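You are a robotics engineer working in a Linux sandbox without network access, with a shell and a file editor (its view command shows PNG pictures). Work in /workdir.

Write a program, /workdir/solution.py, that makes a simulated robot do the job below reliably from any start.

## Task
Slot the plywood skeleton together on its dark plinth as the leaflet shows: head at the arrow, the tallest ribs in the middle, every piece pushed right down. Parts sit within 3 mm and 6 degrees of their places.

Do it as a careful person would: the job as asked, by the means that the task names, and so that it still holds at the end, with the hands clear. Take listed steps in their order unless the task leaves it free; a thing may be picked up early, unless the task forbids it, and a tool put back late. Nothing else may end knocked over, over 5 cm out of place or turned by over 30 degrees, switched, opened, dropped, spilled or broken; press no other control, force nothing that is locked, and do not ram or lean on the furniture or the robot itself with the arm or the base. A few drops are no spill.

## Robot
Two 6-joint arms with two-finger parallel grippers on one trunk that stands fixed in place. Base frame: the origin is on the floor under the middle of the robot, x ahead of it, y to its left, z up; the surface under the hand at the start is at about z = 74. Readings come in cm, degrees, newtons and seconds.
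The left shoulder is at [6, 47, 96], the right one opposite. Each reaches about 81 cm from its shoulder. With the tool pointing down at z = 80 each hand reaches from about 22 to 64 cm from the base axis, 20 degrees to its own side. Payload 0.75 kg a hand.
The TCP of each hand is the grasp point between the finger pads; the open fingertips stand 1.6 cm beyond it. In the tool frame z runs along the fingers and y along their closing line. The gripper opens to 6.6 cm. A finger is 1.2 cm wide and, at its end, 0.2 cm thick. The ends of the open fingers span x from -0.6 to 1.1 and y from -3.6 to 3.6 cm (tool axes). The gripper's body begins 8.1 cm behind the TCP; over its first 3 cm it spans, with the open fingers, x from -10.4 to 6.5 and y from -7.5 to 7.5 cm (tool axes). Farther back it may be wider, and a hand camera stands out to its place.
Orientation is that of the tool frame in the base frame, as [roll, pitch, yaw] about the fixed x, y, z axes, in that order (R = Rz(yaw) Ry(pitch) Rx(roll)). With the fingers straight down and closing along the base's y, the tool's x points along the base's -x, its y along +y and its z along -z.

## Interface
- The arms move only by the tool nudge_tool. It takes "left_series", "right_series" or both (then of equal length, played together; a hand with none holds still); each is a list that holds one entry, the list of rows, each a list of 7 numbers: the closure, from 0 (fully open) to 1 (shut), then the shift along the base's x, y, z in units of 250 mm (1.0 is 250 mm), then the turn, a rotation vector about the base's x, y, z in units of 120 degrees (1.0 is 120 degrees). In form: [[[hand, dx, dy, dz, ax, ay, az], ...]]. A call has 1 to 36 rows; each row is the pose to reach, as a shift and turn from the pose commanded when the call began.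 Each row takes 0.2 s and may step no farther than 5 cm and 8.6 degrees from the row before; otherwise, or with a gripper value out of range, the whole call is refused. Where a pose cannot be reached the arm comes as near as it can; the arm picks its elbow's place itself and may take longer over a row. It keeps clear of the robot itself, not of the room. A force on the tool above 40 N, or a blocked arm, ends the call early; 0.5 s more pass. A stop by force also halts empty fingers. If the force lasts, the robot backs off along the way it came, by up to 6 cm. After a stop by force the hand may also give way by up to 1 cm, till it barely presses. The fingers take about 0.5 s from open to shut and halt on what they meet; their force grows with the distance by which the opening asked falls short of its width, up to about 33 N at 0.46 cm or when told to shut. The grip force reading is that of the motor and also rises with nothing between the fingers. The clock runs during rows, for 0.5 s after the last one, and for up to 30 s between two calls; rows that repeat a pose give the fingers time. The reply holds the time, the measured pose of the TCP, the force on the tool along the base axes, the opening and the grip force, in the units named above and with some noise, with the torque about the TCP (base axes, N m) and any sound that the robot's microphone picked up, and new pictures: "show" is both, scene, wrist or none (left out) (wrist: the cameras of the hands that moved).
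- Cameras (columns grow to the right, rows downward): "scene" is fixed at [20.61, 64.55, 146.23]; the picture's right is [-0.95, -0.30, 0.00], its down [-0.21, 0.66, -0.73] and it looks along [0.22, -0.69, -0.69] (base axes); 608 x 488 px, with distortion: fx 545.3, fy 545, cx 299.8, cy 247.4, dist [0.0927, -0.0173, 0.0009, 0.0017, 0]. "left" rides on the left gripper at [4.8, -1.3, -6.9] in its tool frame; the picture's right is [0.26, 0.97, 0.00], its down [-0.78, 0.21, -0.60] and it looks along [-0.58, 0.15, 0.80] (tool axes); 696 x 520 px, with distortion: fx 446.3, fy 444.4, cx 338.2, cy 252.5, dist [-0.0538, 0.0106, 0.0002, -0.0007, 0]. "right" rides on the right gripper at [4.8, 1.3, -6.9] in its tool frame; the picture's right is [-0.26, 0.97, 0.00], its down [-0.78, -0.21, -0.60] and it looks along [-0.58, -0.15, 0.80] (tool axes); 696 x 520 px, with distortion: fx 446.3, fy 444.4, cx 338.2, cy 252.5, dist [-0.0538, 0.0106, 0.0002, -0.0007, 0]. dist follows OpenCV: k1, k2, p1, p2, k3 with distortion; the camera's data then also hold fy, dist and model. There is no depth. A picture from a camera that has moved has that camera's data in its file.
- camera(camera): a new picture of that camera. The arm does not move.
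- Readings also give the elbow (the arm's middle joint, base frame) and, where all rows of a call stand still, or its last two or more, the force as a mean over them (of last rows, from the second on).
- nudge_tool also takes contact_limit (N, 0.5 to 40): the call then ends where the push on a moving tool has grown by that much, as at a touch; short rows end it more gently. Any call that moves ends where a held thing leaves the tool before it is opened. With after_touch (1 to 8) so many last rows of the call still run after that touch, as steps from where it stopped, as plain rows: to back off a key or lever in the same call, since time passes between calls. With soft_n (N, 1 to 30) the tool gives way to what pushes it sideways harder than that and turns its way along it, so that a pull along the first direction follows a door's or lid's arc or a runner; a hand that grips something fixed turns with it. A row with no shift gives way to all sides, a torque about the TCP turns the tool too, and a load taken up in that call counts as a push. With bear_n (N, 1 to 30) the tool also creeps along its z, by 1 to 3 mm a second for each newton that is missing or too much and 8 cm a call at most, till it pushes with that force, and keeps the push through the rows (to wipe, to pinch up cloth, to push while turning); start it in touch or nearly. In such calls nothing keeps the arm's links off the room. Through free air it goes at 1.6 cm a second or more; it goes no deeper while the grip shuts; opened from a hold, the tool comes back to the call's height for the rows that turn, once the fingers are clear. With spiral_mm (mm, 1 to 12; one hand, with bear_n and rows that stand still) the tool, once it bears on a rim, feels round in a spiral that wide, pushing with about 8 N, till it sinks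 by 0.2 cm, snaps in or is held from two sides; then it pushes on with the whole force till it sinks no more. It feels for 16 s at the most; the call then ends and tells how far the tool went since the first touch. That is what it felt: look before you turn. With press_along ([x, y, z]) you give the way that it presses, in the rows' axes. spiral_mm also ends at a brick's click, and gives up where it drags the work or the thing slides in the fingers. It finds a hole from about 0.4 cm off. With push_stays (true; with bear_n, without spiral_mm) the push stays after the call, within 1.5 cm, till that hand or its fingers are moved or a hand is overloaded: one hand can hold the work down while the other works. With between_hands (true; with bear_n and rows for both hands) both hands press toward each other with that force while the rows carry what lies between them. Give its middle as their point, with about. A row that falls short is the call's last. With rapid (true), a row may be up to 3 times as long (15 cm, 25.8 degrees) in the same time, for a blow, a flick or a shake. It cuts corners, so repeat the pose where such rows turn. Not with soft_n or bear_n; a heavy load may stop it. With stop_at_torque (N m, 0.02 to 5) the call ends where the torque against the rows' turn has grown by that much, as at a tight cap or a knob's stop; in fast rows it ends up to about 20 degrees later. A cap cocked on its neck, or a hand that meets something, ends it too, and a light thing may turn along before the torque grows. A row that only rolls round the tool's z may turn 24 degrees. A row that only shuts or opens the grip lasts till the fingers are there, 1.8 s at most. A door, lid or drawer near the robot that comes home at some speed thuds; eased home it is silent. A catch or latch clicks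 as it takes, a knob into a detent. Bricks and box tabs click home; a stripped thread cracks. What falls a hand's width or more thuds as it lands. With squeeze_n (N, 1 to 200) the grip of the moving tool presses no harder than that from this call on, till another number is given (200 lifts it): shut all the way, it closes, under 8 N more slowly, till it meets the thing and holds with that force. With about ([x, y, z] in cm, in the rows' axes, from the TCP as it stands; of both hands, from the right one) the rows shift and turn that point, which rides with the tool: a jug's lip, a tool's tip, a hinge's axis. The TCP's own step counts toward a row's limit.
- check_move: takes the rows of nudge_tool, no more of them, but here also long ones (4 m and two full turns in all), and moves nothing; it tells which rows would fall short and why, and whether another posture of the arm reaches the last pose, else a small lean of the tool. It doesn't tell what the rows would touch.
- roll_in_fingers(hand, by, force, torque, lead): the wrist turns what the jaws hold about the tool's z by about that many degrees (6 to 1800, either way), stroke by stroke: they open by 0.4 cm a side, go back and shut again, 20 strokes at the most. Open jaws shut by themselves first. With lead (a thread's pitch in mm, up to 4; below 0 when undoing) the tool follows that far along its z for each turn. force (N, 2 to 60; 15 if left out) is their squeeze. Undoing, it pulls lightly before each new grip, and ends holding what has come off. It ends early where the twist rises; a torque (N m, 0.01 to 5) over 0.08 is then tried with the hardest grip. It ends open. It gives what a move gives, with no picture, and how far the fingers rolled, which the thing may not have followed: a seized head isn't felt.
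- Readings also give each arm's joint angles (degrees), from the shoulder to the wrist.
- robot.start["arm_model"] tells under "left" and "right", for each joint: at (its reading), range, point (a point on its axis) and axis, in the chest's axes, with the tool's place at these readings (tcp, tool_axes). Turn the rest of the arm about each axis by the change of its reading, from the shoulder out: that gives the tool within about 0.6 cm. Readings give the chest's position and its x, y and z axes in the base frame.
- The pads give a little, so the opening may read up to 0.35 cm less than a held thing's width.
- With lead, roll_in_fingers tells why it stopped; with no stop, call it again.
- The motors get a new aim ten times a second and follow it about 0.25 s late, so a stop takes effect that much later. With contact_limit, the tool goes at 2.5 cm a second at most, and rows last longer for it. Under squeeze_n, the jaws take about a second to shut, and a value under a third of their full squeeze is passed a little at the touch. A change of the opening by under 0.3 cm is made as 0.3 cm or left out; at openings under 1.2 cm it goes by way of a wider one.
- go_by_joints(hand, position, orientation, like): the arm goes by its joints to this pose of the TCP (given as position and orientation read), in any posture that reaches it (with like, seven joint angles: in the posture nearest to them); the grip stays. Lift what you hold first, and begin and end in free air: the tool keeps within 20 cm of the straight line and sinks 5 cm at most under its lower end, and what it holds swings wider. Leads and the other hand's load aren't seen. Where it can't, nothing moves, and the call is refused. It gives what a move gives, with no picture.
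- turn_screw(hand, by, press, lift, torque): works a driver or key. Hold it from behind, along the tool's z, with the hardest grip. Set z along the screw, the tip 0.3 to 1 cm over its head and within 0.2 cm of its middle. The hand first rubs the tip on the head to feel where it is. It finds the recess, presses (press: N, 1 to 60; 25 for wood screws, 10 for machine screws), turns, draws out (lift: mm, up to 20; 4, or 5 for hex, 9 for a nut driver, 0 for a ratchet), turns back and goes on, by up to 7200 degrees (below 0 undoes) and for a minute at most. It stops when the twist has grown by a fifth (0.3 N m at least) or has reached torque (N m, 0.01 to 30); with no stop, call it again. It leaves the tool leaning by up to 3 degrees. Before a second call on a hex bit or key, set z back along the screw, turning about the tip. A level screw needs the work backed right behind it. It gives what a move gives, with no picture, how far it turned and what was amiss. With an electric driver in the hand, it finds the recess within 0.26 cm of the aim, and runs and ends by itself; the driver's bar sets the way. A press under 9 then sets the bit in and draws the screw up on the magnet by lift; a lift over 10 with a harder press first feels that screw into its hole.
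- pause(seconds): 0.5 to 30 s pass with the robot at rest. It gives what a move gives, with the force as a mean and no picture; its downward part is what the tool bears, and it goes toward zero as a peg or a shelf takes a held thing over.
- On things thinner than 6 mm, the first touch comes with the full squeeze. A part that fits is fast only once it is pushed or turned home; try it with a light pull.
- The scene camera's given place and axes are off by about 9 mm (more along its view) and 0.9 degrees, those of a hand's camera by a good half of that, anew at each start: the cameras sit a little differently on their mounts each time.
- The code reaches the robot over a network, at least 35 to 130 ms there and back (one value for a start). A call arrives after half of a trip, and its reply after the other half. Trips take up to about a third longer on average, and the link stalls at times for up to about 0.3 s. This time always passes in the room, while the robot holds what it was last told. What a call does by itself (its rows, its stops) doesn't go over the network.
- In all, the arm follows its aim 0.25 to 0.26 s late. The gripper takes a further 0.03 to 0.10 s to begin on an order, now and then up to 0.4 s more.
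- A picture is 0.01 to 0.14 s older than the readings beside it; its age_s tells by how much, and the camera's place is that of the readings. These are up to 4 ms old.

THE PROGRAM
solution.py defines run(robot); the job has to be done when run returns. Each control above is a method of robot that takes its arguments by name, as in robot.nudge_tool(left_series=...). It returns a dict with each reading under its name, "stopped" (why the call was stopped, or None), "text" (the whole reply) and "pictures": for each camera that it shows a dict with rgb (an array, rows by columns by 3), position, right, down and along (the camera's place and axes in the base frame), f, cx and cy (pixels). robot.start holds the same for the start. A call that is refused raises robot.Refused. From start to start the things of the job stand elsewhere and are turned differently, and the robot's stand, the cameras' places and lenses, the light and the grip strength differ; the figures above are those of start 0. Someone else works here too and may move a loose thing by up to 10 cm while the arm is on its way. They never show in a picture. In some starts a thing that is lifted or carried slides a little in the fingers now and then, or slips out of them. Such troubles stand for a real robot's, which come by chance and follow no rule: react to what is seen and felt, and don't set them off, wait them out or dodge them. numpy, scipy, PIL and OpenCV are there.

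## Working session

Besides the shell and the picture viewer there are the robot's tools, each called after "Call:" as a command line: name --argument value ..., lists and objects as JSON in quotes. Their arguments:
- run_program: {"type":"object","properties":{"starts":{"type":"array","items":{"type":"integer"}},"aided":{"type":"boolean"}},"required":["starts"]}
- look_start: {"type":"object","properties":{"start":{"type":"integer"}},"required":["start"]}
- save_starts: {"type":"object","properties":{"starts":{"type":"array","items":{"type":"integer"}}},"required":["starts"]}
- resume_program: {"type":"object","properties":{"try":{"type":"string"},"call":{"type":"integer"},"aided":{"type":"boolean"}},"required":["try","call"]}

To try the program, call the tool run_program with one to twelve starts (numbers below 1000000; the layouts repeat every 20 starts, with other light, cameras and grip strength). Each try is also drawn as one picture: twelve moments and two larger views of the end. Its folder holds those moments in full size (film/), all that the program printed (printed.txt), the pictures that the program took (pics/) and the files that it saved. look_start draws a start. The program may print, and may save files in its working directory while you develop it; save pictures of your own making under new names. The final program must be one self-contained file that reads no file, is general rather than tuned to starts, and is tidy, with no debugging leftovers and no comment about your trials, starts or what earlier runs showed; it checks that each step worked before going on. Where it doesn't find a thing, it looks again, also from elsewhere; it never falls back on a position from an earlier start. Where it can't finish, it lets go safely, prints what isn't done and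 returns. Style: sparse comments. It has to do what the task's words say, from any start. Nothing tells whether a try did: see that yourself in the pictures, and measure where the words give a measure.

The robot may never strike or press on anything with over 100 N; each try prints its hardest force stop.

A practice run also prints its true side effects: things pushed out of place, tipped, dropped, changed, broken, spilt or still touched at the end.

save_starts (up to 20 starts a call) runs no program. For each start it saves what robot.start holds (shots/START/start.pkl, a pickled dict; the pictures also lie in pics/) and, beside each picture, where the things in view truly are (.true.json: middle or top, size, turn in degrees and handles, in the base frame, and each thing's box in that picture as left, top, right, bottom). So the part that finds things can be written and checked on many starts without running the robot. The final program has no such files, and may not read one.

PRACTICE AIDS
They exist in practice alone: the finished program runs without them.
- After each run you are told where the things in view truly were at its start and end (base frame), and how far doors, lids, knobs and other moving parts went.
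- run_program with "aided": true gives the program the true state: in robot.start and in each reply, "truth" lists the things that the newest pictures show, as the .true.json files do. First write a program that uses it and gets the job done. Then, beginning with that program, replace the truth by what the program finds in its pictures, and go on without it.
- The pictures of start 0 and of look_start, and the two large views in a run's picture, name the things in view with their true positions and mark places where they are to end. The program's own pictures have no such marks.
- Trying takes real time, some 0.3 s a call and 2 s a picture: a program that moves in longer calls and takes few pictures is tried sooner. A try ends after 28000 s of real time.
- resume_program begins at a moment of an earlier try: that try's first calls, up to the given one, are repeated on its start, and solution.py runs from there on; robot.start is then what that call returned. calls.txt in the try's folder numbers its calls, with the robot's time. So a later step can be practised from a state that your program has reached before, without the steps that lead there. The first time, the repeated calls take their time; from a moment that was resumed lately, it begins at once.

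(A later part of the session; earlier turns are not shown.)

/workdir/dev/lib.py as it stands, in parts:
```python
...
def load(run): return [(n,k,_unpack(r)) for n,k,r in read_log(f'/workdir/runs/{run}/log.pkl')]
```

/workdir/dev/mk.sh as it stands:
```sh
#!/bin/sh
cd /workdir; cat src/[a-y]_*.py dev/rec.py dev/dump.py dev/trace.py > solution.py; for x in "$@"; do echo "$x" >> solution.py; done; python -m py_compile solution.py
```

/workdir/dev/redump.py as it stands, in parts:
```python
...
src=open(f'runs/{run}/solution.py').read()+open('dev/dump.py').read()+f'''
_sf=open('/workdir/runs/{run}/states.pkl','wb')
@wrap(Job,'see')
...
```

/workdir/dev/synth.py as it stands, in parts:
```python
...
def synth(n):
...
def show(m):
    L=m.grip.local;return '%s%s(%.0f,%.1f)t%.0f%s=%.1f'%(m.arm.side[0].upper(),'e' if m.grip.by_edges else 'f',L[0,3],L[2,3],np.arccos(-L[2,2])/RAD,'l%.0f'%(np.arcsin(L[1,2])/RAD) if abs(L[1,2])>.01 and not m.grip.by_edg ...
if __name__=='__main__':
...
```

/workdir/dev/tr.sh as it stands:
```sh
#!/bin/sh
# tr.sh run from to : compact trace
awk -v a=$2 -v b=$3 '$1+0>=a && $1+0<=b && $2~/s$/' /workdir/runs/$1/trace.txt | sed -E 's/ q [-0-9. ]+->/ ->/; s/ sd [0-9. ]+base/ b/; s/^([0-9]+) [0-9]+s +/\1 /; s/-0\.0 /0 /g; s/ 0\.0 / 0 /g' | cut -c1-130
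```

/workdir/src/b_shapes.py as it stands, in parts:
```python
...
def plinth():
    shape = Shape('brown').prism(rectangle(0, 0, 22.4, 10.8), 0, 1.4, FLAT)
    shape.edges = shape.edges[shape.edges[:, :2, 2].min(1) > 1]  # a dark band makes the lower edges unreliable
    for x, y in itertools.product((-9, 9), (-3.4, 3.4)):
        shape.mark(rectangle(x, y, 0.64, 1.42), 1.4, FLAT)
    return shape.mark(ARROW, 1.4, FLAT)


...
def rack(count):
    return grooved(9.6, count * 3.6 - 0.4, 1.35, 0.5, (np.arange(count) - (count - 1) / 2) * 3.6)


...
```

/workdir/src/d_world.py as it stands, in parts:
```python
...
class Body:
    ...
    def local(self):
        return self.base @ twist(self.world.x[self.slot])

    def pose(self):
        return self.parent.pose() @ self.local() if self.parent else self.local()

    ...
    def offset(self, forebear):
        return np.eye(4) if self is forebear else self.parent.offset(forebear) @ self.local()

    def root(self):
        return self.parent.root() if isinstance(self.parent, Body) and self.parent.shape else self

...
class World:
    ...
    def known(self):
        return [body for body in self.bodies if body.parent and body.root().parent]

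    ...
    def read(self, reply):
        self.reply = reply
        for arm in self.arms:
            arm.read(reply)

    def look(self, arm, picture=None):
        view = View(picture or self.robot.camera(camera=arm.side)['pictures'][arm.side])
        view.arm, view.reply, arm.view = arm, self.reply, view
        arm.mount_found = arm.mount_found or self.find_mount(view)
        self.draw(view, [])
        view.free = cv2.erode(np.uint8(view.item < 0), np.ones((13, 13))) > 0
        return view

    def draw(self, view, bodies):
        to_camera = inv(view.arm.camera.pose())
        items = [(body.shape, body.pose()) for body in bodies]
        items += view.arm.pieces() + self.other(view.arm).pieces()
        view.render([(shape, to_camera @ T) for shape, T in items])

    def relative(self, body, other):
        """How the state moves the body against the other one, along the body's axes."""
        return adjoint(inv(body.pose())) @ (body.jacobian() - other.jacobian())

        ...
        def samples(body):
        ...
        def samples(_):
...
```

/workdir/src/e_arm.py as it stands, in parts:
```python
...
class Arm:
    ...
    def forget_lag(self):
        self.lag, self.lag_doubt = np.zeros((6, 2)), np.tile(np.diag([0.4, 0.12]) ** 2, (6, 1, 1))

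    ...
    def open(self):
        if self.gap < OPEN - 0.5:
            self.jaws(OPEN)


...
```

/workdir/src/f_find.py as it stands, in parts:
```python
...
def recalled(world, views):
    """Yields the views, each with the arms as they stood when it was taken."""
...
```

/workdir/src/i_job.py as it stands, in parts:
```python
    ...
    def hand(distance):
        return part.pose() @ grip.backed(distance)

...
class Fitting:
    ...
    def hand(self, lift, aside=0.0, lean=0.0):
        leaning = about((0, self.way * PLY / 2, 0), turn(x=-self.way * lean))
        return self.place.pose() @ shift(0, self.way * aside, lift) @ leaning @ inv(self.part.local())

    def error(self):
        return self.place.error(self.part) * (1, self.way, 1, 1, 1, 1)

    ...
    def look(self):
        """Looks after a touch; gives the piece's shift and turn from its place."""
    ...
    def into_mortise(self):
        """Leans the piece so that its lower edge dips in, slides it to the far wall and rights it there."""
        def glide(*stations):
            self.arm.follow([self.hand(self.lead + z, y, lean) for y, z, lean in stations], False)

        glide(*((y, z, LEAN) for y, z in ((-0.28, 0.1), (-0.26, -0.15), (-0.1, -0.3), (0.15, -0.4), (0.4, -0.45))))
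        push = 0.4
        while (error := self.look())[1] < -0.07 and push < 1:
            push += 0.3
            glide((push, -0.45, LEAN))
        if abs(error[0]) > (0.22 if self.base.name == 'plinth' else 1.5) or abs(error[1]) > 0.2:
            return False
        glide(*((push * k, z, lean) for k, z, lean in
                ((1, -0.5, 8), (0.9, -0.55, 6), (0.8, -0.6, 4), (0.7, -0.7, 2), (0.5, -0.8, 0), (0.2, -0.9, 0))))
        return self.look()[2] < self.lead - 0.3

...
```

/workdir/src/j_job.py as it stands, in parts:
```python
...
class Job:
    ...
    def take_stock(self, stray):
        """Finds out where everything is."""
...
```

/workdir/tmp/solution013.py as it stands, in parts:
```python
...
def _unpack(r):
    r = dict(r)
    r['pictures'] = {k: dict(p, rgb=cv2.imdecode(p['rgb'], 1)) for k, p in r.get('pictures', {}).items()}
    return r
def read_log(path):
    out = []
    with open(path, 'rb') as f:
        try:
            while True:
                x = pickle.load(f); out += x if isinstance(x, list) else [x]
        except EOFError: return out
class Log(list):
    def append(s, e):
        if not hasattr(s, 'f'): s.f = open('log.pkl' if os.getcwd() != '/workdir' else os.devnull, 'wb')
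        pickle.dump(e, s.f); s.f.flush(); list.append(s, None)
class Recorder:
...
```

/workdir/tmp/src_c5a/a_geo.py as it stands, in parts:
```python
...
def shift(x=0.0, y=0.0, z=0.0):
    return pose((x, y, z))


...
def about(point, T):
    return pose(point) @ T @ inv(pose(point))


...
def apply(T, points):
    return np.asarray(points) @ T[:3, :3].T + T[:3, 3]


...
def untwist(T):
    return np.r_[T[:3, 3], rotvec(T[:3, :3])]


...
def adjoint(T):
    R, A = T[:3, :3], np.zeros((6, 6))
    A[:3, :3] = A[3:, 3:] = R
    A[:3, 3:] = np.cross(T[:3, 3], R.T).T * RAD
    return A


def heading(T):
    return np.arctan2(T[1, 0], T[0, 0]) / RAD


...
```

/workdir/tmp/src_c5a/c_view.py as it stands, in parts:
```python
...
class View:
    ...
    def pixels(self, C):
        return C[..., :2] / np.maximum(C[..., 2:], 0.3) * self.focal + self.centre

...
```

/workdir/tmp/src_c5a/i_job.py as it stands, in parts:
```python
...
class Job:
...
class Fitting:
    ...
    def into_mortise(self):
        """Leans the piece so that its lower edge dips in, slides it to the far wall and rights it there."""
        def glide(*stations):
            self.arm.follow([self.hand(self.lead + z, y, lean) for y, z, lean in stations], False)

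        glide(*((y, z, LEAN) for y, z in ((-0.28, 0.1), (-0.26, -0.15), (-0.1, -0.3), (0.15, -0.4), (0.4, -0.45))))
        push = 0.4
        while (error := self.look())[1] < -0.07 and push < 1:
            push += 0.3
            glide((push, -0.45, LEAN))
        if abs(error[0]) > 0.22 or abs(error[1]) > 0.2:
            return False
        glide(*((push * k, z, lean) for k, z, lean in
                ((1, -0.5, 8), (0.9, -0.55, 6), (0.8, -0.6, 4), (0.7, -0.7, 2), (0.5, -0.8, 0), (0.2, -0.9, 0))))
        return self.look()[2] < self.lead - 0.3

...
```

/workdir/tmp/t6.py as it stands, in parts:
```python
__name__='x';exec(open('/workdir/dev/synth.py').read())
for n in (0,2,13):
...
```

```bash
cd /workdir; python - <<'EOF'
s=open('src/i_job.py').read()
s=s.replace("abs(error[0]) > (0.22 if self.base.name == 'plinth' else 1.5) or","abs(error[0]) > 0.22 or")
open('src/i_job.py','w').write(s)
EOF
cat > dev/dump.py <<'EOF'

ARMSTATE = ('aim', 'lag', 'lag_doubt', 'opening', 'mount_found', 'q')
def _every(job): w = job.world; return w.bodies + [w.table] + w.arms + [a.camera for a in w.arms]
def _dump(job, f, tag):
    w = job.world; every = _every(job); m = Dbg.move
    pickle.dump(dict(n=len(w.robot.log) - 1, tag=tag, x=w.x, P=w.P if tag != 'see' else w.P.astype(np.float32),
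                     links=[(None if b.parent is None else every.index(b.parent), b.base, len(getattr(b.shape, 'grooves', []))) for b in w.bodies],
                     seated=[None if p.part is None else w.bodies.index(p.part) for p in job.places], arms=[{k: getattr(a, k) for k in ARMSTATE} for a in w.arms],
                     move=m and (w.bodies.index(m.part), m.arm.side)), f); f.flush()
def read_states(run):
    out = []
    with open(f'/workdir/runs/{run}/states.pkl', 'rb') as f:
        try:
            while True: out.append(pickle.load(f))
        except EOFError: return out
def _restore(job, S, reply):
    w = job.world; every = _every(job)
    for b, (par, base, g) in zip(w.bodies, S['links']):
        b.parent, b.base = None if par is None else every[par], base
        if b.name == 'rack': b.shape = rack(g)
    for a, d in zip(w.arms, S['arms']): a.__dict__.update(d)
    w.read(reply)
    w.x = S['x'].copy(); P = S['P'].astype(float); e, V = np.linalg.eigh((P + P.T) / 2); w.P = (V * np.maximum(e, 0)) @ V.T
    for p, i in zip(job.places, S['seated']): p.part = None if i is None else w.bodies[i]
    job.held = S['move'] and w.bodies[S['move'][0]]
EOF
cat > dev/state.py <<'EOF'
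exec(open('/workdir/dev/lib.py').read(),globals())
exec(open('/workdir/dev/dump.py').read(),globals())
_cache={}
def state(run,n,tag=None):
    """job as dumped after call n (tag see/plan/stow/...); with the view of call n+1 if that is a picture"""
    if run not in _cache: _cache[run]=read_log(f'/workdir/runs/{run}/log.pkl'),read_states(run)
    log,S=_cache[run];S=[s for s in S if s['n']<=n and tag in (None,s['tag'])][-1];n=S['n']
    class Rb: start=_unpack(log[0][2])
    job=Job(Rb);w=job.world;job.log=log;job.n=n
    _restore(job,S,next(e[2] for e in log[n::-1] if 'left_position' in e[2]))
    if n+1<len(log) and log[n+1][0]=='camera':
        side=log[n+1][1]['camera'];return job,w.look(w.arms[side=='right'],_unpack(log[n+1][2])['pictures'][side])
    return job,None
def views_of(job,a,b):
    """the pictures of calls a..b"""
    w=job.world;out=[];now=w.reply
    for i in range(a,min(b+1,len(job.log))):
        if job.log[i][0]=='camera':
            w.read(next(e[2] for e in job.log[i::-1] if 'left_position' in e[2]));side=job.log[i][1]['camera']
            out.append(w.look(w.arms[side=='right'],_unpack(job.log[i][2])['pictures'][side]));out[-1].n=i
    w.read(now);return out
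EOF
cat > dev/trace.py <<'EOF'


# ---- dev tracing
LOG = open('trace.txt', 'w', buffering=1) if os.getcwd() != '/workdir' else open('/workdir/tmp/trace.txt', 'w', buffering=1)
SEE = 'see' if os.getcwd() != '/workdir' else '/workdir/tmp/see'
os.makedirs(SEE, exist_ok=True)
_sf = open('states.pkl' if os.getcwd() != '/workdir' else os.devnull, 'wb')
class Dbg: move = None; n = 0; job = None; skip = 0; tries = []; hook = None
def F(v, k=2): return ' '.join('%.*f' % (k, x) for x in np.ravel(v))
def E6(e): return F(e[:3] * 10, 1) + ' |' + F(e[3:], 1)
def note(*a):
    w = Dbg.job.world
    LOG.write(' '.join(map(str, ('%d %.0fs' % (len(w.robot.log) - 1, w.reply['time_s']), *a))) + '\n')
_print = print
def print(*a):
    _print(len(Dbg.job.world.robot.log) - 1, *a); note('PRINT', *a)
    if sys.exc_info()[0]: traceback.print_exc(file=LOG)
def _overlay(world, view, point=None):
    scene = world.known(); world.draw(view, scene); C = inv(view.arm.camera.pose())
    im = (255 * (view.rgb / 255.) ** .75).astype(np.uint8)
    for i, b in enumerate(scene):
        M = C @ b.pose(); P = view.samples(b.shape, M, i, 5)[0]
        for x, y in np.round(view.pixels(apply(M, P))).astype(int): im[y, x] = (0, 255, 255) if b.shape.colour == 'wood' else (255, 0, 255)
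    return im[::-1, ::-1, ::-1]
def wrap(cls, name=None):
    def deco(f):
        if name is None: old = globals()[cls]; globals()[cls] = lambda *a, **k: f(old, *a, **k)
        else: old = getattr(cls, name); setattr(cls, name, lambda *a, **k: f(old, *a, **k))
    return deco
AB = lambda n: {'tallest rib': 'A', 'tall rib': 'B', 'short rib': 'C', 'shortest rib': 'D'}.get(n, n[0])
def show(m):
    L = m.grip.held
    return '%s %s w%.1f(%.1f,%.1f)t%.0f c%.1f' % (m.part.name, m.arm.side[0].upper(), m.grip.width, L[0, 3], L[2, 3], np.arccos(-L[2, 2]) / RAD, m.cost)
def _doubt(w, part, base, seat):
    H = adjoint(shift(*-seat)) @ w.relative(part, base); return np.sqrt(np.diag(H @ w.P @ H.T))
@wrap(Job, '__init__')
def _(old, job, robot):
    Dbg.job = job; old(job, robot)
    if RESUME:
        S = [s for s in read_states(RESUME[0]) if s['n'] == RESUME[1] and s['tag'] != 'see'][0]
        _restore(job, S, robot.now); Dbg.skip = 2 * (S['tag'] == 'plan')
@wrap('see')
def _(old, arm, base, *more):
    job = Dbg.job; _dump(job, _sf, 'see'); s = old(arm, base, *more); m = Dbg.move; n = len(job.world.robot.log) - 1
    cv2.imwrite('%s/%04d.jpg' % (SEE, n), _overlay(job.world, arm.view), [1, 88])
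    e = ''
    if m and m.place and base is m.place.base and (m.part.root() is base or m.part.parent is m.arm): e = ' err ' + E6(m.place.error(m.part)) + (' sunk %.1f' % (10 * (inv(m.place.pose()) @ base.pose() @ m.place.nominal)[2, 3]) if m.place.overhangs else '') + ' sd ' + F(_doubt(job.world, m.part, base, m.place.seat)[:3] * 10, 1) + ' base ' + F(base.local()[:2, 3]) + ' %.1f' % heading(base.local())
    note(' see', arm.side[0], ''.join('-' if v is None else 'X' if v == 0 else str(min(int(v * 10), 9)) for v in s.values()) + e)
    return s
@wrap('pick')
def _(old, m, *a):
    Dbg.move = None; note('PICK', show(m)); old(m, *a); note(' gap %.2f' % m.arm.gap, E6(untwist(m.part.local() @ m.grip.held)))
    if Dbg.hook: Dbg.hook(m)
@wrap('plan')
def _(old, *a): Dbg.move = None; _dump(Dbg.job, _sf, 'plan'); return old(*a)
@wrap(Job, 'stow')
def _(old, job):
    if Dbg.skip: Dbg.skip -= 1; return
    Dbg.move = None; _dump(job, _sf, 'stow'); note('STOW'); old(job)
@wrap(Job, 'take_stock')
def _(old, job, stray):
    if Dbg.skip: Dbg.skip -= 1; return
    Dbg.move = None; _dump(job, _sf, 'stock'); note('STOCK'); old(job, stray)
    note(' racks', [''.join(AB(p.name) + ('' if p.name[:2] != 'sk' else '+-'[int((job.plinth.pose()[:3, 1] @ p.pose()[:3, 0]) < 0)]) for p in sorted((p for p in job.parts if p.parent is r), key=lambda p: abs(p.pose()[1, 3] - job.plinth.pose()[1, 3]))) for r in job.racks], [a.mount_found for a in job.world.arms])
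@wrap('name_parts')
def _(old, world, views, racks, parts):
    _dump(Dbg.job, _sf, 'name'); votes, table = old(world, views, racks, parts); names = np.array([p.name for p in parts])
    r, c = linear_sum_assignment(-votes.T); base = votes.T[r, c].sum(); m = []
    for g, k in zip(r, c):
        V = votes.copy(); V[names == names[k], g] = -999; a, b = linear_sum_assignment(-V.T); m.append(base - V.T[a, b].sum())
    note(' names views', len(views), 'margin', np.sort(m)[:3].astype(int), 'least', np.sort(votes.T[r, c])[:3].astype(int))
@wrap(Job, 'check')
def _(old, job, views):
    _dump(job, _sf, 'check'); f = old(job, views); P = [p for p in job.places if p.part]
    if P:
        E = np.array([untwist(about(-p.seat, inv(job.plinth.pose() @ p.nominal) @ p.part.pose())) for p in P]); note('CHECK faults', [p.name for p in f], 'worst', E6(abs(E).max(0)), 'at', abs(E).argmax(0))
        for i, v in enumerate(recalled(job.world, views)): cv2.imwrite('%s/%04d.jpg' % (SEE, 9000 + i), _overlay(job.world, v), [1, 88])
    return f
@wrap(Fitting, 'run')
def _(old, f):
    m = Dbg.move = f.move; note('PUT', m.place.base.name, F(m.place.nominal[:2, 3], 1)); Dbg.tries.append([AB(m.part.name), 0]); old(f)
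@wrap(Fitting, 'hover')
def _(old, f): Dbg.tries[-1][1] += 1; old(f)
@wrap(Arm, 'glide')
def _(old, arm, path, *a, **k):
    old(arm, path, *a, **k); m = Dbg.move
    if m and m.place and m.arm is arm and m.part.parent is arm:
        note('  mv%d lag %s q %s -> %s' % (len(path), F(offset(arm.hand(path[-1])[0], arm.pose())[:3] * 10, 1), F(arm.q - path[-1], 1), E6(m.place.error(m.part))))
@wrap('vantage')
def _(old, arm, frame, *a, **k):
    T = old(arm, frame, *a, **k); C = T @ arm.camera.local(); d = frame[:3, 3] - C[:3, 3]
    note(' vantage yaw %.0f dip %.0f dist %.0f' % (np.arctan2(d[1], d[0]) / RAD, -np.arcsin(d[2] / norm(d)) / RAD, norm(d))); return T
_run = run
def run(robot):
    t = time.time(); now = robot.start
    robot = Recorder(robot, *(REPLAY or (RESUME and (f'/workdir/runs/{RESUME[0]}/log.pkl', RESUME[1]))))
    if RESUME:
        for e in robot.old[1:]: robot.log.append(e)
        robot.now = next(e[2] for e in robot.old[::-1] if 'left_position' in e[2])
    try: _run(robot)
    except Exception: _print(traceback.format_exc().splitlines()[-1]); traceback.print_exc(file=LOG)
    finally: _print('real %.0f cpu %.0f' % (time.time() - t, time.process_time()), ' '.join('%s%d' % tuple(x) for x in Dbg.tries))
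import sys
REPLAY = RESUME = ()
EOF
cat > dev/offsurvey.py <<'EOF'
exec(open('/workdir/dev/lib.py').read())
def offjob(run):
    L=load(run)
    class Rb: start=L[0][2]
    job=Job(Rb);w=job.world
    def look_round(stray):
        views=[]
        for n,k,r in L[1:]:
            if n=='camera': views.append(w.look(w.arms[k['camera']=='right'],r['pictures'][k['camera']]))
            else: w.read(r)
            if len(views)==10:return views
    job.look_round=look_round;job.look_along=lambda *a:[];job.take_stock(0);return job
if __name__=='__main__':
  for run in sys.argv[1:]:
    t0=time.time();job=offjob(run)
    print(run,'%.0fs'%(time.time()-t0),[(b.local()[:2,3].round(1).tolist(),round(heading(b.local()))) for b in (job.plinth,job.holder,job.leaflet)],[(len(r.shape.grooves),''.join({'tallest rib':'A','tall rib':'B','short rib':'C','shortest rib':'D'}.get(p.name,p.name[0]) for p in sorted((p for p in job.parts if p.parent is r),key=lambda p:abs(p.pose()[1,3]-job.plinth.pose()[1,3])))) for r in job.racks])
EOF
python - <<'EOF'
s=open('/workdir/dev/synth.py').read()
s=s.replace("return '%s%s(%.0f,%.1f)t%.0f%s=%.1f'%(m.arm.side[0].upper(),'e' if m.grip.by_edges else 'f'","return '%s%s(%.0f,%.1f)t%.0f%s=%.1f'%(m.arm.side[0].upper(),'e' if m.grip.width>.7 else 'f'").replace("and not m.grip.by_edges","and m.grip.width<.7")
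open('/workdir/dev/synth.py','w').write(s)
EOF
dev/mk.sh; (python dev/offsurvey.py 013_start13 013_start1 &  python dev/synth.py 0 1 2 3; wait)
```

```text
0 4s Rf(0,4.2)t0=0.1 Lf(0,4.2)t20=0.4 Rf(2,2.0)t30l5=1.7 Re(0,10.9)t20=0.3 Le(0,10.9)t40=1.5 Re(0,9.1)t15=0.2 Re(0,9.1)t25=0.7 Re(0,7.3)t10=0.2 Re(0,7.3)t25=0.9 Rf(-2,3.6)t25=2.1 Lf(-2,3.6)t25=2.2 Rf(0,3.1)t0=0.7 Lf(0,3.1)t0=0.2>Rf(0,3.1)t0=1.0 Le(0,1.4)t25=1.7 Lf(-1,2.0)t10=0.6 Rf(-1,2.0)t5=0.3>Lf(-1,2.0)t15=0.9
1 11s Rf(0,4.2)t0=0.1 Rf(0,4.2)t15=0.4 Rf(2,2.0)t30=0.8 Re(0,10.9)t5=0.2 Le(0,10.9)t40=1.0 Re(0,9.1)t0=0.2 Re(0,9.1)t10=0.2 Re(0,7.3)t0=0.2 Re(0,7.3)t10=0.3 Rf(2,3.6)t25=3.0 Lf(0,5.7)t5=0.9>Rf(2,3.6)t25=3.1 Rf(0,3.1)t0=0.7 Lf(0,3.1)t0=0.3>Rf(0,3.1)t0=0.9 Re(0,1.4)t25=1.4 Lf(-1,2.0)t10=0.5 Rf(-1,2.0)t25=2.4
2 11s Rf(0,4.2)t10=0.1 Lf(0,4.2)t25=0.8 Rf(4,2.0)t33l15=7.2 Re(0,10.9)t35=1.0 Le(0,10.9)t45=1.7 Re(0,9.1)t30=0.7 Re(0,9.1)t35=1.6 Re(0,7.3)t25=0.6 Re(0,7.3)t40=2.0 Rf(-2,3.6)t25=2.1 Lf(-2,3.6)t35=2.4 Rf(0,3.1)t5=0.8 Lf(0,3.1)t5=0.2>Rf(0,3.1)t5=1.1 Re(0,1.4)t0=0.3>Le(0,1.4)t15=1.0 Lf(-1,2.0)t10=0.7 Rf(-1,2.0)t0=0.2>Lf(-1,2.0)t15=1.0
3 7s Lf(0,4.2)t0=0.2 Rf(0,4.2)t10=0.2 Lf(-2,2.0)t25l5=1.6 Le(0,10.9)t10=0.1 Le(0,10.9)t20=0.4 Le(0,9.1)t5=0.1 Re(0,9.1)t25=0.6 Le(0,7.3)t0=0.1 Re(0,7.3)t20=0.4 Lf(2,3.6)t25=3.0 Lf(2,3.6)t25=3.0 Rf(0,3.1)t0=0.8 Lf(0,3.1)t5=0.3>Rf(0,3.1)t5=1.1 Le(0,1.4)t5=0.6 Lf(-1,2.0)t10=0.5 Rf(-1,2.0)t0=0.3>Lf(-1,2.0)t10=0.6
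013_start13 39s [([47.9, 6.8], -98), ([59.1, 8.2], -92), ([69.0, 15.6], -15)] [(7, 'pnAtCBs'), (8, 'pDBCsDtA')]
013_start1 28s [([43.5, -8.7], -87), ([54.5, -2.9], -95), ([62.9, 8.5], -10)] [(8, 'pDBCsDtA'), (7, 'pnAtCBs')]
```

Call:
run_program --starts '[15,16,17,18,19,20,21,22,23,24]'

```text
start 15: the simulator could not run this start; take another

start 16: the program ran to its end; ended at 1393 s after 741 calls; force stops 0; side effects: none; picture: runs/023_start16/film.png
truly, at the start (base frame, cm): dark plinth middle [42.6, -4.6, 74.7], turned -100.0 degrees; pair of legs middle [27.9, 6.4, 78.0], turned -87.0 degrees; pair of legs middle [28.2, -4.8, 78.0], turned -94.0 degrees; backbone middle [54.4, 0.1, 77.0], turned -97.0 degrees; shortest rib middle [26.9, 24.4, 78.0], turned -87.0 degrees; short rib middle [27.1, -19.1, 78.9], turned -94.0 degrees; tall rib middle [27.5, 13.6, 79.8], turned -87.0 degrees; tallest rib middle [26.5, 31.6, 80.7], turned -87.0 degrees; tallest rib middle [27.6, -12.0, 80.7], turned -94.0 degrees; tall rib middle [26.8, -22.7, 79.8], turned -94.0 degrees; short rib middle [27.3, 17.2, 78.9], turned -87.0 degrees; shortest rib middle [27.7, 10.0, 78.0], turned -87.0 degrees; tail bone middle [26.7, 28.0, 76.5], turned -87.0 degrees; tail bone middle [27.4, -15.6, 76.5], turned -94.0 degrees; neck crosspiece middle [27.9, -8.4, 75.9], turned -94.0 degrees; skull half middle [27.0, 20.8, 76.3], turned 3.0 degrees
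truly, at the end (base frame, cm): dark plinth middle [42.7, -4.6, 74.7], turned -100.0 degrees; pair of legs middle [44.2, 4.3, 78.0], turned -100.0 degrees; pair of legs middle [41.1, -13.5, 78.0], turned -100.0 degrees; backbone middle [42.5, -5.8, 80.8], turned -100.0 degrees; shortest rib middle [43.8, 2.3, 81.5], turned 81.0 degrees; short rib middle [41.8, -9.5, 82.4], turned -99.0 degrees; tall rib middle [43.2, -1.7, 83.3], turned -100.0 degrees; tallest rib middle [42.8, -3.6, 84.2], turned -100.0 degrees; tallest rib middle [42.5, -5.6, 84.2], turned -100.0 degrees; tall rib middle [42.2, -7.6, 83.3], turned -99.0 degrees; short rib middle [43.5, 0.3, 82.4], turned -101.0 degrees; shortest rib middle [41.5, -11.5, 81.5], turned 78.0 degrees; tail bone middle [40.7, -16.1, 81.2], turned -100.0 degrees; tail bone middle [40.3, -18.4, 80.2], turned -100.0 degrees; neck crosspiece middle [44.9, 8.6, 82.6], turned -100.0 degrees; skull half middle [46.5, 9.5, 83.3], turned -100.0 degrees
320 Trouble: the left arm was stopped: stopped in row 8 (left hand): the held thing left the tool; the commanded pose is now the measured one.
321 Trouble while putting back: the short rib slipped out of the fingers.
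652 Trouble: the skull half does not sit in its place.
741 The skeleton is complete.
real 2564 cpu 257 p1 p6 b1 A1 A1 B1 B1 C1 C1 D1 D2 t1 t1 t1 n1 s1 s1 s1

start 17: the program ran to its end; ended at 1309 s after 730 calls; force stops 0; side effects: none; picture: runs/023_start17/film.png
truly, at the start (base frame, cm): dark plinth middle [43.9, 1.1, 74.7], turned -94.0 degrees; pair of legs middle [30.7, 7.1, 78.0], turned -84.0 degrees; pair of legs middle [28.1, -0.7, 78.0], turned -92.0 degrees; backbone middle [55.8, 6.8, 77.0], turned -91.0 degrees; shortest rib middle [28.9, 25.0, 78.0], turned -84.0 degrees; short rib middle [27.5, -15.1, 78.9], turned -92.0 degrees; tall rib middle [30.0, 14.3, 79.8], turned -84.0 degrees; tallest rib middle [28.1, 32.2, 80.7], turned -84.0 degrees; tallest rib middle [27.8, -7.9, 80.7], turned -92.0 degrees; tall rib middle [27.4, -18.7, 79.8], turned -92.0 degrees; short rib middle [29.6, 17.9, 78.9], turned -84.0 degrees; shortest rib middle [30.3, 10.7, 78.0], turned -84.0 degrees; tail bone middle [28.5, 28.6, 76.5], turned -84.0 degrees; tail bone middle [27.7, -11.5, 76.5], turned -92.0 degrees; neck crosspiece middle [27.9, -4.3, 75.9], turned -92.0 degrees; skull half middle [29.2, 21.5, 76.3], turned 6.0 degrees
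truly, at the end (base frame, cm): dark plinth middle [43.9, 1.1, 74.7], turned -94.0 degrees; pair of legs middle [43.2, -7.9, 78.0], turned -94.0 degrees; pair of legs middle [44.6, 10.1, 78.0], turned -94.0 degrees; backbone middle [43.8, -0.1, 80.8], turned -94.0 degrees; shortest rib middle [43.4, -5.9, 81.5], turned 89.0 degrees; short rib middle [43.6, -3.9, 82.4], turned -94.0 degrees; tall rib middle [44.1, 4.1, 83.3], turned -94.0 degrees; tallest rib middle [43.8, 0.1, 84.2], turned -94.0 degrees; tallest rib middle [44.0, 2.1, 84.2], turned -94.0 degrees; tall rib middle [43.7, -1.9, 83.3], turned -94.0 degrees; short rib middle [44.3, 6.1, 82.4], turned -94.0 degrees; shortest rib middle [44.4, 8.1, 81.5], turned -95.0 degrees; tail bone middle [43.1, -10.4, 81.2], turned -94.0 degrees; tail bone middle [42.9, -12.9, 80.2], turned -93.0 degrees; neck crosspiece middle [44.9, 14.5, 82.6], turned -96.0 degrees; skull half middle [46.4, 15.5, 83.3], turned -96.0 degrees
448 Trouble: the right arm was stopped: out of reach.
730 The skeleton is complete.
real 2553 cpu 237 p1 p1 b1 A1 A1 B1 B2 C1 C1 D1 D1 t1 t1 t1 t1 t1 n1 s1 s2 s1

start 18: the program ran to its end; ended at 1070 s after 616 calls; force stops 0; side effects: none; picture: runs/023_start18/film.png
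truly, at the start (base frame, cm): dark plinth middle [47.5, 2.0, 74.7], turned -98.0 degrees; pair of legs middle [32.2, 8.5, 78.0], turned -90.0 degrees; pair of legs middle [32.2, 0.4, 78.0], turned -91.0 degrees; backbone middle [59.3, 3.3, 77.0], turned -93.0 degrees; shortest rib middle [32.2, 26.5, 78.0], turned -90.0 degrees; short rib middle [31.9, -14.0, 78.9], turned -91.0 degrees; tall rib middle [32.2, 15.7, 79.8], turned -90.0 degrees; tallest rib middle [32.2, 33.7, 80.7], turned -90.0 degrees; tallest rib middle [32.1, -6.8, 80.7], turned -91.0 degrees; tall rib middle [31.8, -17.6, 79.8], turned -91.0 degrees; short rib middle [32.2, 19.3, 78.9], turned -90.0 degrees; shortest rib middle [32.2, 12.1, 78.0], turned -90.0 degrees; tail bone middle [32.2, 30.1, 76.5], turned -90.0 degrees; tail bone middle [32.0, -10.4, 76.5], turned -91.0 degrees; neck crosspiece middle [32.1, -3.2, 75.9], turned -91.0 degrees; skull half middle [32.1, 22.9, 76.3], turned 0.0 degrees
truly, at the end (base frame, cm): dark plinth middle [47.5, 2.0, 74.7], turned -98.0 degrees; pair of legs middle [46.3, -6.9, 78.0], turned -98.0 degrees; pair of legs middle [48.8, 10.9, 78.0], turned -98.0 degrees; backbone middle [47.4, 0.8, 80.8], turned -98.0 degrees; shortest rib middle [48.5, 8.9, 81.5], turned -100.0 degrees; short rib middle [46.9, -2.9, 82.4], turned -98.0 degrees; tall rib middle [48.0, 5.0, 83.3], turned -98.0 degrees; tallest rib middle [47.7, 3.0, 84.2], turned -98.0 degrees; tallest rib middle [47.4, 1.0, 84.2], turned -98.0 degrees; tall rib middle [47.2, -0.9, 83.3], turned -98.0 degrees; short rib middle [48.3, 7.0, 82.4], turned -98.0 degrees; shortest rib middle [46.6, -4.9, 81.5], turned -97.0 degrees; tail bone middle [46.0, -9.5, 81.2], turned -96.0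 degrees; tail bone middle [45.7, -11.8, 80.2], turned -98.0 degrees; neck crosspiece middle [49.4, 15.3, 82.6], turned -96.0 degrees; skull half middle [48.2, 16.6, 83.3], turned -96.0 degrees
616 The skeleton is complete.
real 2290 cpu 215 p1 p3 b1 A1 A1 B1 B1 C1 C1 D1 D1 t1 t1 t1 n1 s1 s1 s1

start 19: the program ran to its end; ended at 882 s after 505 calls; force stops 0; side effects: none; picture: runs/023_start19/film.png
truly, at the start (base frame, cm): dark plinth middle [42.2, -6.1, 74.7], turned -82.0 degrees; pair of legs middle [28.8, -5.3, 78.0], turned -86.0 degrees; pair of legs middle [27.0, -19.9, 78.0], turned -87.0 degrees; backbone middle [56.1, -8.4, 77.0], turned -102.0 degrees; shortest rib middle [27.5, 12.6, 78.0], turned -86.0 degrees; short rib middle [27.9, -34.3, 78.9], turned -87.0 degrees; tall rib middle [28.3, 1.9, 79.8], turned -86.0 degrees; tallest rib middle [27.0, 19.8, 80.7], turned -86.0 degrees; tallest rib middle [27.4, -27.1, 80.7], turned -87.0 degrees; tall rib middle [28.1, -37.9, 79.8], turned -87.0 degrees; short rib middle [28.0, 5.5, 78.9], turned -86.0 degrees; shortest rib middle [28.5, -1.7, 78.0], turned -86.0 degrees; tail bone middle [27.2, 16.2, 76.5], turned -86.0 degrees; tail bone middle [27.6, -30.7, 76.5], turned -87.0 degrees; neck crosspiece middle [27.2, -23.5, 75.9], turned -87.0 degrees; skull half middle [27.7, 9.1, 76.3], turned 4.0 degrees
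truly, at the end (base frame, cm): dark plinth middle [42.2, -6.1, 74.7], turned -82.0 degrees; pair of legs middle [43.4, -15.0, 78.0], turned -82.0 degrees; pair of legs middle [41.0, 2.8, 78.0], turned -82.0 degrees; backbone middle [42.3, -7.3, 80.8], turned -82.0 degrees; shortest rib middle [41.2, 0.8, 81.5], turned 100.0 degrees; short rib middle [42.8, -11.1, 82.4], turned -82.0 degrees; tall rib middle [41.8, -3.1, 83.3], turned -82.0 degrees; tallest rib middle [42.0, -5.1, 84.2], turned -82.0 degrees; tallest rib middle [42.3, -7.1, 84.2], turned -82.0 degrees; tall rib middle [42.6, -9.1, 83.3], turned -82.0 degrees; short rib middle [41.5, -1.1, 82.4], turned -79.0 degrees; shortest rib middle [43.1, -13.0, 81.5], turned -82.0 degrees; tail bone middle [43.7, -17.6, 81.2], turned -83.0 degrees; tail bone middle [44.1, -20.0, 80.2], turned -82.0 degrees; neck crosspiece middle [40.3, 7.2, 82.6], turned -82.0 degrees; skull half middle [27.7, 9.1, 76.3], turned 4.0 degrees
503 Trouble: the right arm finds no free way.
503 Trouble: the right arm finds no free way.
503 Trouble: the right arm finds no free way.
503 Trouble: the right arm finds no free way.
503 Trouble: the right arm finds no free way.
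503 Trouble: the right arm finds no free way.
503 Trouble: the right arm finds no free way.
503 Trouble: the right arm finds no free way.
503 Trouble: the right arm finds no free way.
503 Trouble: the right arm finds no free way.
505 Not done: the skull half is not in its place; the skull half is not in its place.
real 2129 cpu 209 p2 p1 b1 A1 A1 B1 B1 C1 C2 D1 D1 t1 t1 t1 n1

start 20: the program ran to its end; ended at 1931 s after 993 calls; force stops 0; side effects: none; picture: runs/023_start20/film.png
truly, at the start (base frame, cm): dark plinth middle [47.2, -5.7, 74.7], turned -96.0 degrees; pair of legs middle [32.9, 1.0, 78.0], turned -89.0 degrees; pair of legs middle [33.2, -9.5, 78.0], turned -94.0 degrees; backbone middle [59.1, -8.3, 77.0], turned -88.0 degrees; shortest rib middle [32.4, 19.0, 78.0], turned -89.0 degrees; short rib middle [32.3, -23.9, 78.9], turned -94.0 degrees; tall rib middle [32.7, 8.2, 79.8], turned -89.0 degrees; tallest rib middle [32.3, 26.2, 80.7], turned -89.0 degrees; tallest rib middle [32.7, -16.7, 80.7], turned -94.0 degrees; tall rib middle [32.1, -27.5, 79.8], turned -94.0 degrees; short rib middle [32.6, 11.8, 78.9], turned -89.0 degrees; shortest rib middle [32.8, 4.6, 78.0], turned -89.0 degrees; tail bone middle [32.3, 22.6, 76.5], turned -89.0 degrees; tail bone middle [32.5, -20.3, 76.5], turned -94.0 degrees; neck crosspiece middle [33.0, -13.1, 75.9], turned -94.0 degrees; skull half middle [32.5, 15.4, 76.3], turned 1.0 degrees
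truly, at the end (base frame, cm): dark plinth middle [47.2, -5.7, 74.7], turned -96.0 degrees; pair of legs middle [48.1, 3.3, 78.0], turned -96.0 degrees; pair of legs middle [46.3, -14.6, 78.0], turned -96.0 degrees; backbone middle [47.1, -6.9, 80.8], turned -96.0 degrees; shortest rib middle [47.9, 1.3, 81.5], turned -96.0 degrees; short rib middle [46.7, -10.6, 82.4], turned -96.0 degrees; tall rib middle [47.5, -2.7, 83.3], turned -96.0 degrees; tallest rib middle [47.3, -4.7, 84.2], turned -96.0 degrees; tallest rib middle [47.1, -6.7, 84.2], turned -96.0 degrees; tall rib middle [46.9, -8.7, 83.3], turned -95.0 degrees; short rib middle [47.8, -0.7, 82.4], turned -96.0 degrees; shortest rib middle [46.5, -12.6, 81.5], turned -97.0 degrees; tail bone middle [46.0, -17.2, 81.2], turned -96.0 degrees; tail bone middle [45.7, -19.6, 80.2], turned -96.0 degrees; neck crosspiece middle [48.6, 7.6, 82.6], turned -95.0 degrees; skull half middle [47.8, 15.3, 75.7], turned 87.0 degrees
633 Trouble: the skull half does not sit in its place.
674 Trouble: the skull half was not found.
712 Trouble: the skull half was not found.
752 Trouble: the skull half was not found.
792 Trouble: the skull half was not found.
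832 Trouble: the skull half was not found.
872 Trouble: the skull half was not found.
912 Trouble: the skull half was not found.
952 Trouble: the skull half was not found.
992 Trouble: the skull half was not found.
993 Not done: the skull half is not in its place; the skull half is not in its place.
real 3032 cpu 311 p2 p2 b1 A1 A1 B3 B1 C3 C1 D1 D1 t1 t1 t1 n1 s3

start 21: the program ran to its end; ended at 952 s after 529 calls; force stops 0; side effects: none; picture: runs/023_start21/film.png
truly, at the start (base frame, cm): dark plinth middle [42.8, -9.0, 74.7], turned -87.0 degrees; pair of legs middle [27.5, -5.7, 78.0], turned -92.0 degrees; pair of legs middle [28.4, -13.0, 78.0], turned -90.0 degrees; backbone middle [53.8, -4.4, 77.0], turned -95.0 degrees; shortest rib middle [28.0, 12.3, 78.0], turned -92.0 degrees; short rib middle [28.3, -27.4, 78.9], turned -90.0 degrees; tall rib middle [27.7, 1.5, 79.8], turned -92.0 degrees; tallest rib middle [28.2, 19.5, 80.7], turned -92.0 degrees; tallest rib middle [28.4, -20.2, 80.7], turned -90.0 degrees; tall rib middle [28.3, -31.0, 79.8], turned -90.0 degrees; short rib middle [27.8, 5.1, 78.9], turned -92.0 degrees; shortest rib middle [27.6, -2.1, 78.0], turned -92.0 degrees; tail bone middle [28.1, 15.9, 76.5], turned -92.0 degrees; tail bone middle [28.4, -23.8, 76.5], turned -90.0 degrees; neck crosspiece middle [28.4, -16.6, 75.9], turned -90.0 degrees; skull half middle [27.9, 8.7, 76.3], turned -2.0 degrees
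truly, at the end (base frame, cm): dark plinth middle [42.8, -9.0, 74.7], turned -87.0 degrees; pair of legs middle [42.4, 0.1, 78.0], turned -87.0 degrees; pair of legs middle [43.2, -18.0, 78.0], turned -87.0 degrees; backbone middle [42.8, -9.9, 81.4], turned -87.0 degrees; shortest rib middle [42.4, -1.7, 81.6], turned -84.0 degrees; short rib middle [43.0, -13.6, 83.1], turned -87.0 degrees; tall rib middle [42.9, -11.5, 83.9], turned -87.0 degrees; tallest rib middle [42.7, -7.5, 84.6], turned -87.0 degrees; tallest rib middle [42.8, -9.5, 84.7], turned -87.0 degrees; tall rib middle [42.6, -5.5, 83.6], turned -87.0 degrees; short rib middle [42.5, -3.6, 82.6], turned -87.0 degrees; shortest rib middle [43.1, -15.6, 82.3], turned 94.0 degrees; tail bone middle [43.3, -20.2, 82.3], turned -87.0 degrees; tail bone middle [43.4, -22.7, 81.5], turned -87.0 degrees; neck crosspiece middle [33.5, -0.7, 75.3], turned -2.0 degrees; skull half middle [27.9, 8.7, 76.3], turned -2.0 degrees
525 Trouble: the right arm was stopped: stopped in row 1 (right hand): the held thing left the tool; the commanded pose is now the measured one.
526 Trouble while putting back: the neck crosspiece slipped out of the fingers.
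526 Trouble: the right arm finds no free way.
527 Trouble: the right arm finds no free way.
527 Trouble: the right arm finds no free way.
527 Trouble: the right arm finds no free way.
527 Trouble: the right arm finds no free way.
527 Trouble: the right arm finds no free way.
527 Trouble: the right arm finds no free way.
527 Trouble: the right arm finds no free way.
527 Trouble: the right arm finds no free way.
529 Not done: the neck crosspiece is not in its place; the skull half is not in its place; the skull half is not in its place.
real 2137 cpu 206 p1 p1 b1 A1 A1 B1 B1 C2 C1 D1 D1 t1 t1 t1 n2

start 22: the simulator could not run this start; take another

start 23: the program ran to its end; ended at 1138 s after 655 calls; force stops 0; side effects: none; picture: runs/023_start23/film.png
truly, at the start (base frame, cm): dark plinth middle [41.6, 5.8, 74.7], turned -86.0 degrees; pair of legs middle [28.4, 14.2, 78.0], turned -88.0 degrees; pair of legs middle [26.5, -3.1, 78.0], turned -90.0 degrees; backbone middle [58.0, 7.8, 77.0], turned -99.0 degrees; shortest rib middle [27.7, 32.2, 78.0], turned -88.0 degrees; short rib middle [26.4, -17.5, 78.9], turned -90.0 degrees; tall rib middle [28.1, 21.4, 79.8], turned -88.0 degrees; tallest rib middle [27.4, 39.4, 80.7], turned -88.0 degrees; tallest rib middle [26.4, -10.3, 80.7], turned -90.0 degrees; tall rib middle [26.4, -21.1, 79.8], turned -90.0 degrees; short rib middle [28.0, 25.0, 78.9], turned -88.0 degrees; shortest rib middle [28.2, 17.8, 78.0], turned -88.0 degrees; tail bone middle [27.6, 35.8, 76.5], turned -88.0 degrees; tail bone middle [26.4, -13.9, 76.5], turned -90.0 degrees; neck crosspiece middle [26.5, -6.7, 75.9], turned -90.0 degrees; skull half middle [27.8, 28.6, 76.3], turned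 2.0 degrees
truly, at the end (base frame, cm): dark plinth middle [41.6, 5.8, 74.7], turned -86.0 degrees; pair of legs middle [41.1, 14.8, 78.0], turned -86.0 degrees; pair of legs middle [42.1, -3.2, 78.0], turned -86.0 degrees; backbone middle [41.7, 4.6, 80.8], turned -87.0 degrees; shortest rib middle [41.2, 12.8, 81.5], turned 97.0 degrees; short rib middle [41.9, 0.9, 82.4], turned -87.0 degrees; tall rib middle [41.4, 8.8, 83.3], turned -87.0 degrees; tallest rib middle [41.6, 6.9, 84.2], turned -87.0 degrees; tallest rib middle [41.7, 4.9, 84.2], turned -87.0 degrees; tall rib middle [41.8, 2.9, 83.3], turned -87.0 degrees; short rib middle [41.3, 10.8, 82.4], turned -85.0 degrees; shortest rib middle [42.0, -1.2, 81.5], turned 94.0 degrees; tail bone middle [42.3, -5.8, 81.2], turned -86.0 degrees; tail bone middle [42.4, -8.1, 80.2], turned -86.0 degrees; neck crosspiece middle [40.8, 19.2, 82.6], turned -88.0 degrees; skull half middle [42.2, 20.5, 83.3], turned -88.0 degrees
655 The skeleton is complete.
real 2397 cpu 223 p2 p1 b1 A1 A1 B1 B1 C1 C3 D1 D1 t1 t1 t1 n1 s2 s1 s1

start 24: the simulator could not run this start; take another
```

```bash
cd /workdir; ls runs | grep 023; for s in 16 17 18 19 20 21 23; do echo "== $s"; grep -E "names|racks|CHECK" runs/023_start$s/trace.txt | cut -c1-170 | head -8; done; dev/tr.sh 023_start21 478 530 | grep -v PRINT; dmesg 2>/dev/null | tail -3
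```

```text
023_start15
023_start16
023_start17
023_start18
023_start19
023_start20
023_start21
023_start22
023_start23
023_start24
== 16
40 96s  names views 18 margin [177 177 192] least [161 164 164]
40 96s  racks ['pnAtCBs+', 'pDBCs+DtA'] [np.float64(0.9926470588235294), np.float64(0.9852941176470589)]
345 629s CHECK faults [] worst 0.7 0.5 0.3 |0.1 0.1 0.7 at [5 2 1 2 6 7]
363 673s  names views 18 margin [215 215 226] least [143 185 203]
363 673s  racks ['nts+', 'DCs+Dt'] [np.float64(0.9926470588235294), np.float64(0.9852941176470589)]
674 1241s CHECK faults [] worst 0.6 0.4 0.5 |2.0 3.6 2.0 at [13  1 14 14 14 10]
692 1289s  names views 18 margin [1239] least [240]
692 1289s  racks ['s+', ''] [np.float64(0.9926470588235294), np.float64(0.9852941176470589)]
== 17
40 90s  names views 18 margin [175 175 206] least [129 152 154]
40 90s  racks ['pnAtCBs+', 'pDBCs+DtA'] [np.float64(0.9926470588235294), np.float64(0.9774436090225563)]
487 865s CHECK faults [] worst 0.6 0.4 0.3 |0.3 0.2 3.2 at [ 7  1  7 11 11 10]
505 910s  names views 18 margin [ 468  468 1247] least [159 210 248]
505 910s  racks ['ns+', 's+t'] [np.float64(0.9926470588235294), np.float64(0.9774436090225563)]
729 1302s CHECK faults [] worst 0.7 1.6 0.4 |1.4 4.1 3.7 at [11  1 11 13 14 10]
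== 18
38 87s  names views 17 margin [196 196 220] least [112 135 150]
38 87s  racks ['pnAtCBs+', 'pDBCs+DtA'] [np.float64(0.9924812030075187), np.float64(0.9626865671641791)]
615 1063s CHECK faults [] worst 0.5 1.3 0.2 |2.0 4.5 2.1 at [15 10 15 13 14 10]
== 19
38 90s  names views 17 margin [188 188 197] least [156 160 166]
38 90s  racks ['pnAtCBs+', 'pDBCs+DtA'] [np.float64(0.9925373134328358), np.float64(1.0)]
== 20
40 90s  names views 18 margin [207 207 215] least [123 139 179]
40 90s  racks ['pnAtCBs+', 'pDBCs+DtA'] [np.float64(0.9624060150375939), np.float64(0.9779411764705882)]
656 1102s CHECK faults [] worst 1.0 0.4 0.3 |0.3 0.1 1.1 at [13  0  2 13 10 10]
674 1147s  names views 18 margin [ 800 1234] least [-199  235]
696 1202s CHECK faults [] worst 0.8 0.4 0.3 |0.3 0.2 1.3 at [13  0 13 10  6 10]
712 1243s  names views 17 margin [ 788 1224] least [-211  225]
734 1297s CHECK faults [] worst 0.8 0.8 0.3 |0.3 0.2 1.0 at [13  0 13  0 11 13]
752 1340s  names views 18 margin [ 775 1241] least [-224  242]
== 21
37 92s  names views 17 margin [139 139 163] least [136 137 169]
37 92s  racks ['pDBCs+DtA', 'pnAtCBs+'] [np.float64(0.984251968503937), np.float64(1.0)]
== 23
40 90s  names views 18 margin [222 222 224] least [158 184 187]
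40 90s  racks ['pnAtCBs+', 'pDBCs+DtA'] [np.float64(0.9844961240310077), np.float64(0.9705882352941176)]
654 1131s CHECK faults [] worst 0.7 0.5 0.3 |1.9 4.4 3.5 at [11 15 11 13 14  9]
478 gap 4.90 -0.8 0 -0.4 |0 0.2 -0.0
478 PUT plinth -13.4 0.0
479 mv18 lag -1.3 -4.4 -2.9 -> -1.5 -4.3 36.0 |-0.7 0.5 0.1
479 vantage yaw -89 dip 28 dist 22
481 see r -8------------9 err -3.2 -4.9 37.8 |-0.7 0.4 0.3 sunk 0 b 43.62 -8.76 -86.5
482 see l 989--------9--8 err -3.2 -4.6 37.4 |-0.8 0.4 0.7 sunk 0.1 b 43.61 -8.79 -86.9
483 mv2 lag 1.1 0 1.9 -> 1.1 -0.1 30.4 |-0.1 -0.2 0.3
484 see r -8------------9 err 1.1 0 30.6 |-0.1 -0.2 0.3 sunk 0.3 b 43.61 -8.80 -86.9
485 see l 988-----------9 err 1.0 0.1 30.5 |-0.1 -0.2 0.3 sunk 0.2 b 43.61 -8.81 -87.0
486 mv1 lag 2.1 2.1 4.0 -> 2.2 2.0 32.0 |0.5 -0.7 -0.1
487 mv1 lag 1.5 1.3 3.7 -> 1.6 1.2 31.7 |0.3 -0.4 -0.1
488 mv1 lag 1.0 1.0 2.2 -> 1.1 0.9 30.2 |0.3 -0.3 -0.1
489 mv1 lag 0.6 0.6 0.2 -> 0.6 0.6 28.2 |0.1 -0.1 -0.1
490 mv1 lag 0.1 0 0 -> 0.1 0 28.0 |-0.2 0.1 -0.1
491 mv3 lag 2.1 1.3 2.5 -> 2.3 1.1 19.5 |0.1 -0.3 -0.2
492 see l 989-5---------9 err 1.9 0 19.2 |0.2 -0.3 -0.2 sunk 0.2 b 43.65 -8.80 -86.9
493 mv1 lag -0.2 -0.5 -2.7 -> -0.2 -0.5 13.3 |-0.4 0.2 -0.1
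494 mv1 lag 0 1.4 1.2 -> 0.1 1.4 17.2 |0.2 0 0.1
495 mv1 lag 0.8 1.1 2.2 -> 0.9 1.0 18.2 |0.3 -0.1 0.0
497 mv6 lag 0.6 1.7 2.3 -> 0.7 1.6 9.8 |0.2 -0.1 -0.2
498 see l 989-8---6--8--8 err 0.1 2.6 10.3 |-0.1 -0.1 0 sunk 0.2 b 43.66 -8.79 -86.9
499 mv3 lag -0.2 2.2 3.6 -> 0 2.2 9.1 |0.2 -0.3 0.1
500 see l 989-8--9---8--9 err 0.1 2.5 10.2 |2.0 -0.5 0.3 sunk 0.5 b 43.61 -8.82 -86.9
501 mv4 lag -0.4 2.1 1.9 -> -0.3 2.1 5.4 |0.5 -0.4 0.1
502 see l 988-7--6---7--8 err 0.1 3.4 10.0 |13.2 -0.1 -0.8 sunk 0.6 b 43.61 -8.81 -87.0
504 mv4 lag -0.3 1.3 -0.5 -> -0.4 5.0 28.4 |13.1 0.1 -0.5
504 vantage yaw -29 dip 28 dist 22
506 see r -8------------9 err 1.2 3.5 34.0 |16.6 -0.4 -1.1 sunk 0.7 b 43.62 -8.66 -86.7
507 see l 989-99999989--8 err 1.7 3.7 33.9 |16.5 -0.4 -0.9 sunk 0.1 b 43.62 -8.74 -86.8
508 mv6 lag -1.9 1.1 -22.5 -> -6.5 -6.0 48.4 |2.8 -1.8 -0.3
509 see r -X------------8 err -6.5 -6.1 48.3 |2.8 -1.8 -0.3 sunk 0.1 b 43.62 -8.74 -86.8
510 see l 988-98999998--8 err -9.1 -9.7 45.2 |2.4 -1.8 -0.3 sunk 0 b 43.65 -8.73 -86.8
511 mv3 lag -0.8 -1.0 -2.7 -> -10.7 -13.4 39.6 |1.3 -1.6 -0.3
512 mv3 lag 2.5 0 1.3 -> -6.1 -11.4 42.4 |1.9 -1.7 -0.5
513 mv2 lag 0.4 1.8 11.4 -> -9.2 -10.7 53.4 |2.7 -2.5 -0.5
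514 mv3 lag -1.0 0.8 -5.4 -> -9.7 -10.5 31.2 |1.1 -0.9 -0.3
515 mv2 lag -4.0 -3.8 -19.1 -> -12.9 -14.6 19.9 |-0.2 -0.1 -0.1
516 mv5 lag -4.0 -4.7 -9.7 -> -12.9 -15.4 21.4 |-0.2 -0.1 0.1
517 see l -89-99999989--8 err -13.4 -13.4 24.0 |0.4 -0.4 -0.2 sunk 0.2 b 43.64 -8.72 -86.7
518 mv3 lag -0.8 -2.7 1.6 -> -9.7 -13.9 33.3 |0.8 -0.8 0.2
519 mv3 lag -2.7 -6.0 -6.5 -> -11.7 -16.9 25.2 |0.0 -0.2 0.1
520 mv3 lag -1.3 -3.6 -8.0 -> -10.4 -14.6 23.7 |0.4 -0.6 0.1
522 mv14 lag -3.3 -4.8 -8.0 -> -11.9 -15.2 12.8 |-0.1 -0.1 0.1
523 see l 998-989889889-X err -12.6 -18.8 15.1 |-0.1 -0.2 0.3 sunk 2.4 b 43.62 -8.72 -86.9
525 STOW
526 STOCK
526 STOW
527 STOCK
527 STOW
527 STOCK
527 STOW
527 STOCK
527 STOW
527 STOCK
527 STOW
527 STOCK
527 STOW
527 STOCK
527 STOW
527 STOCK
527 STOW
527 STOCK
527 STOW
```

```bash
cd /workdir; for s in 15 22 24; do tail -2 runs/023_start$s/trace.txt; done; free -m; df -h /workdir | tail -1; du -sh runs; cat /sys/fs/cgroup/memory.events /sys/fs/cgroup/memory.max /sys/fs/cgroup/memory.peak 2>/dev/null
```

```text
0 0s STOW
0 0s STOCK
0 0s STOW
0 0s STOCK
0 0s STOW
0 0s STOCK
               total        used        free      shared  buff/cache   available
Mem:            3984         369        3183          13         667        3614
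Swap:              0           0           0
/dev/vda        252G  6.3G   75G   8% /
4.7G	runs
```

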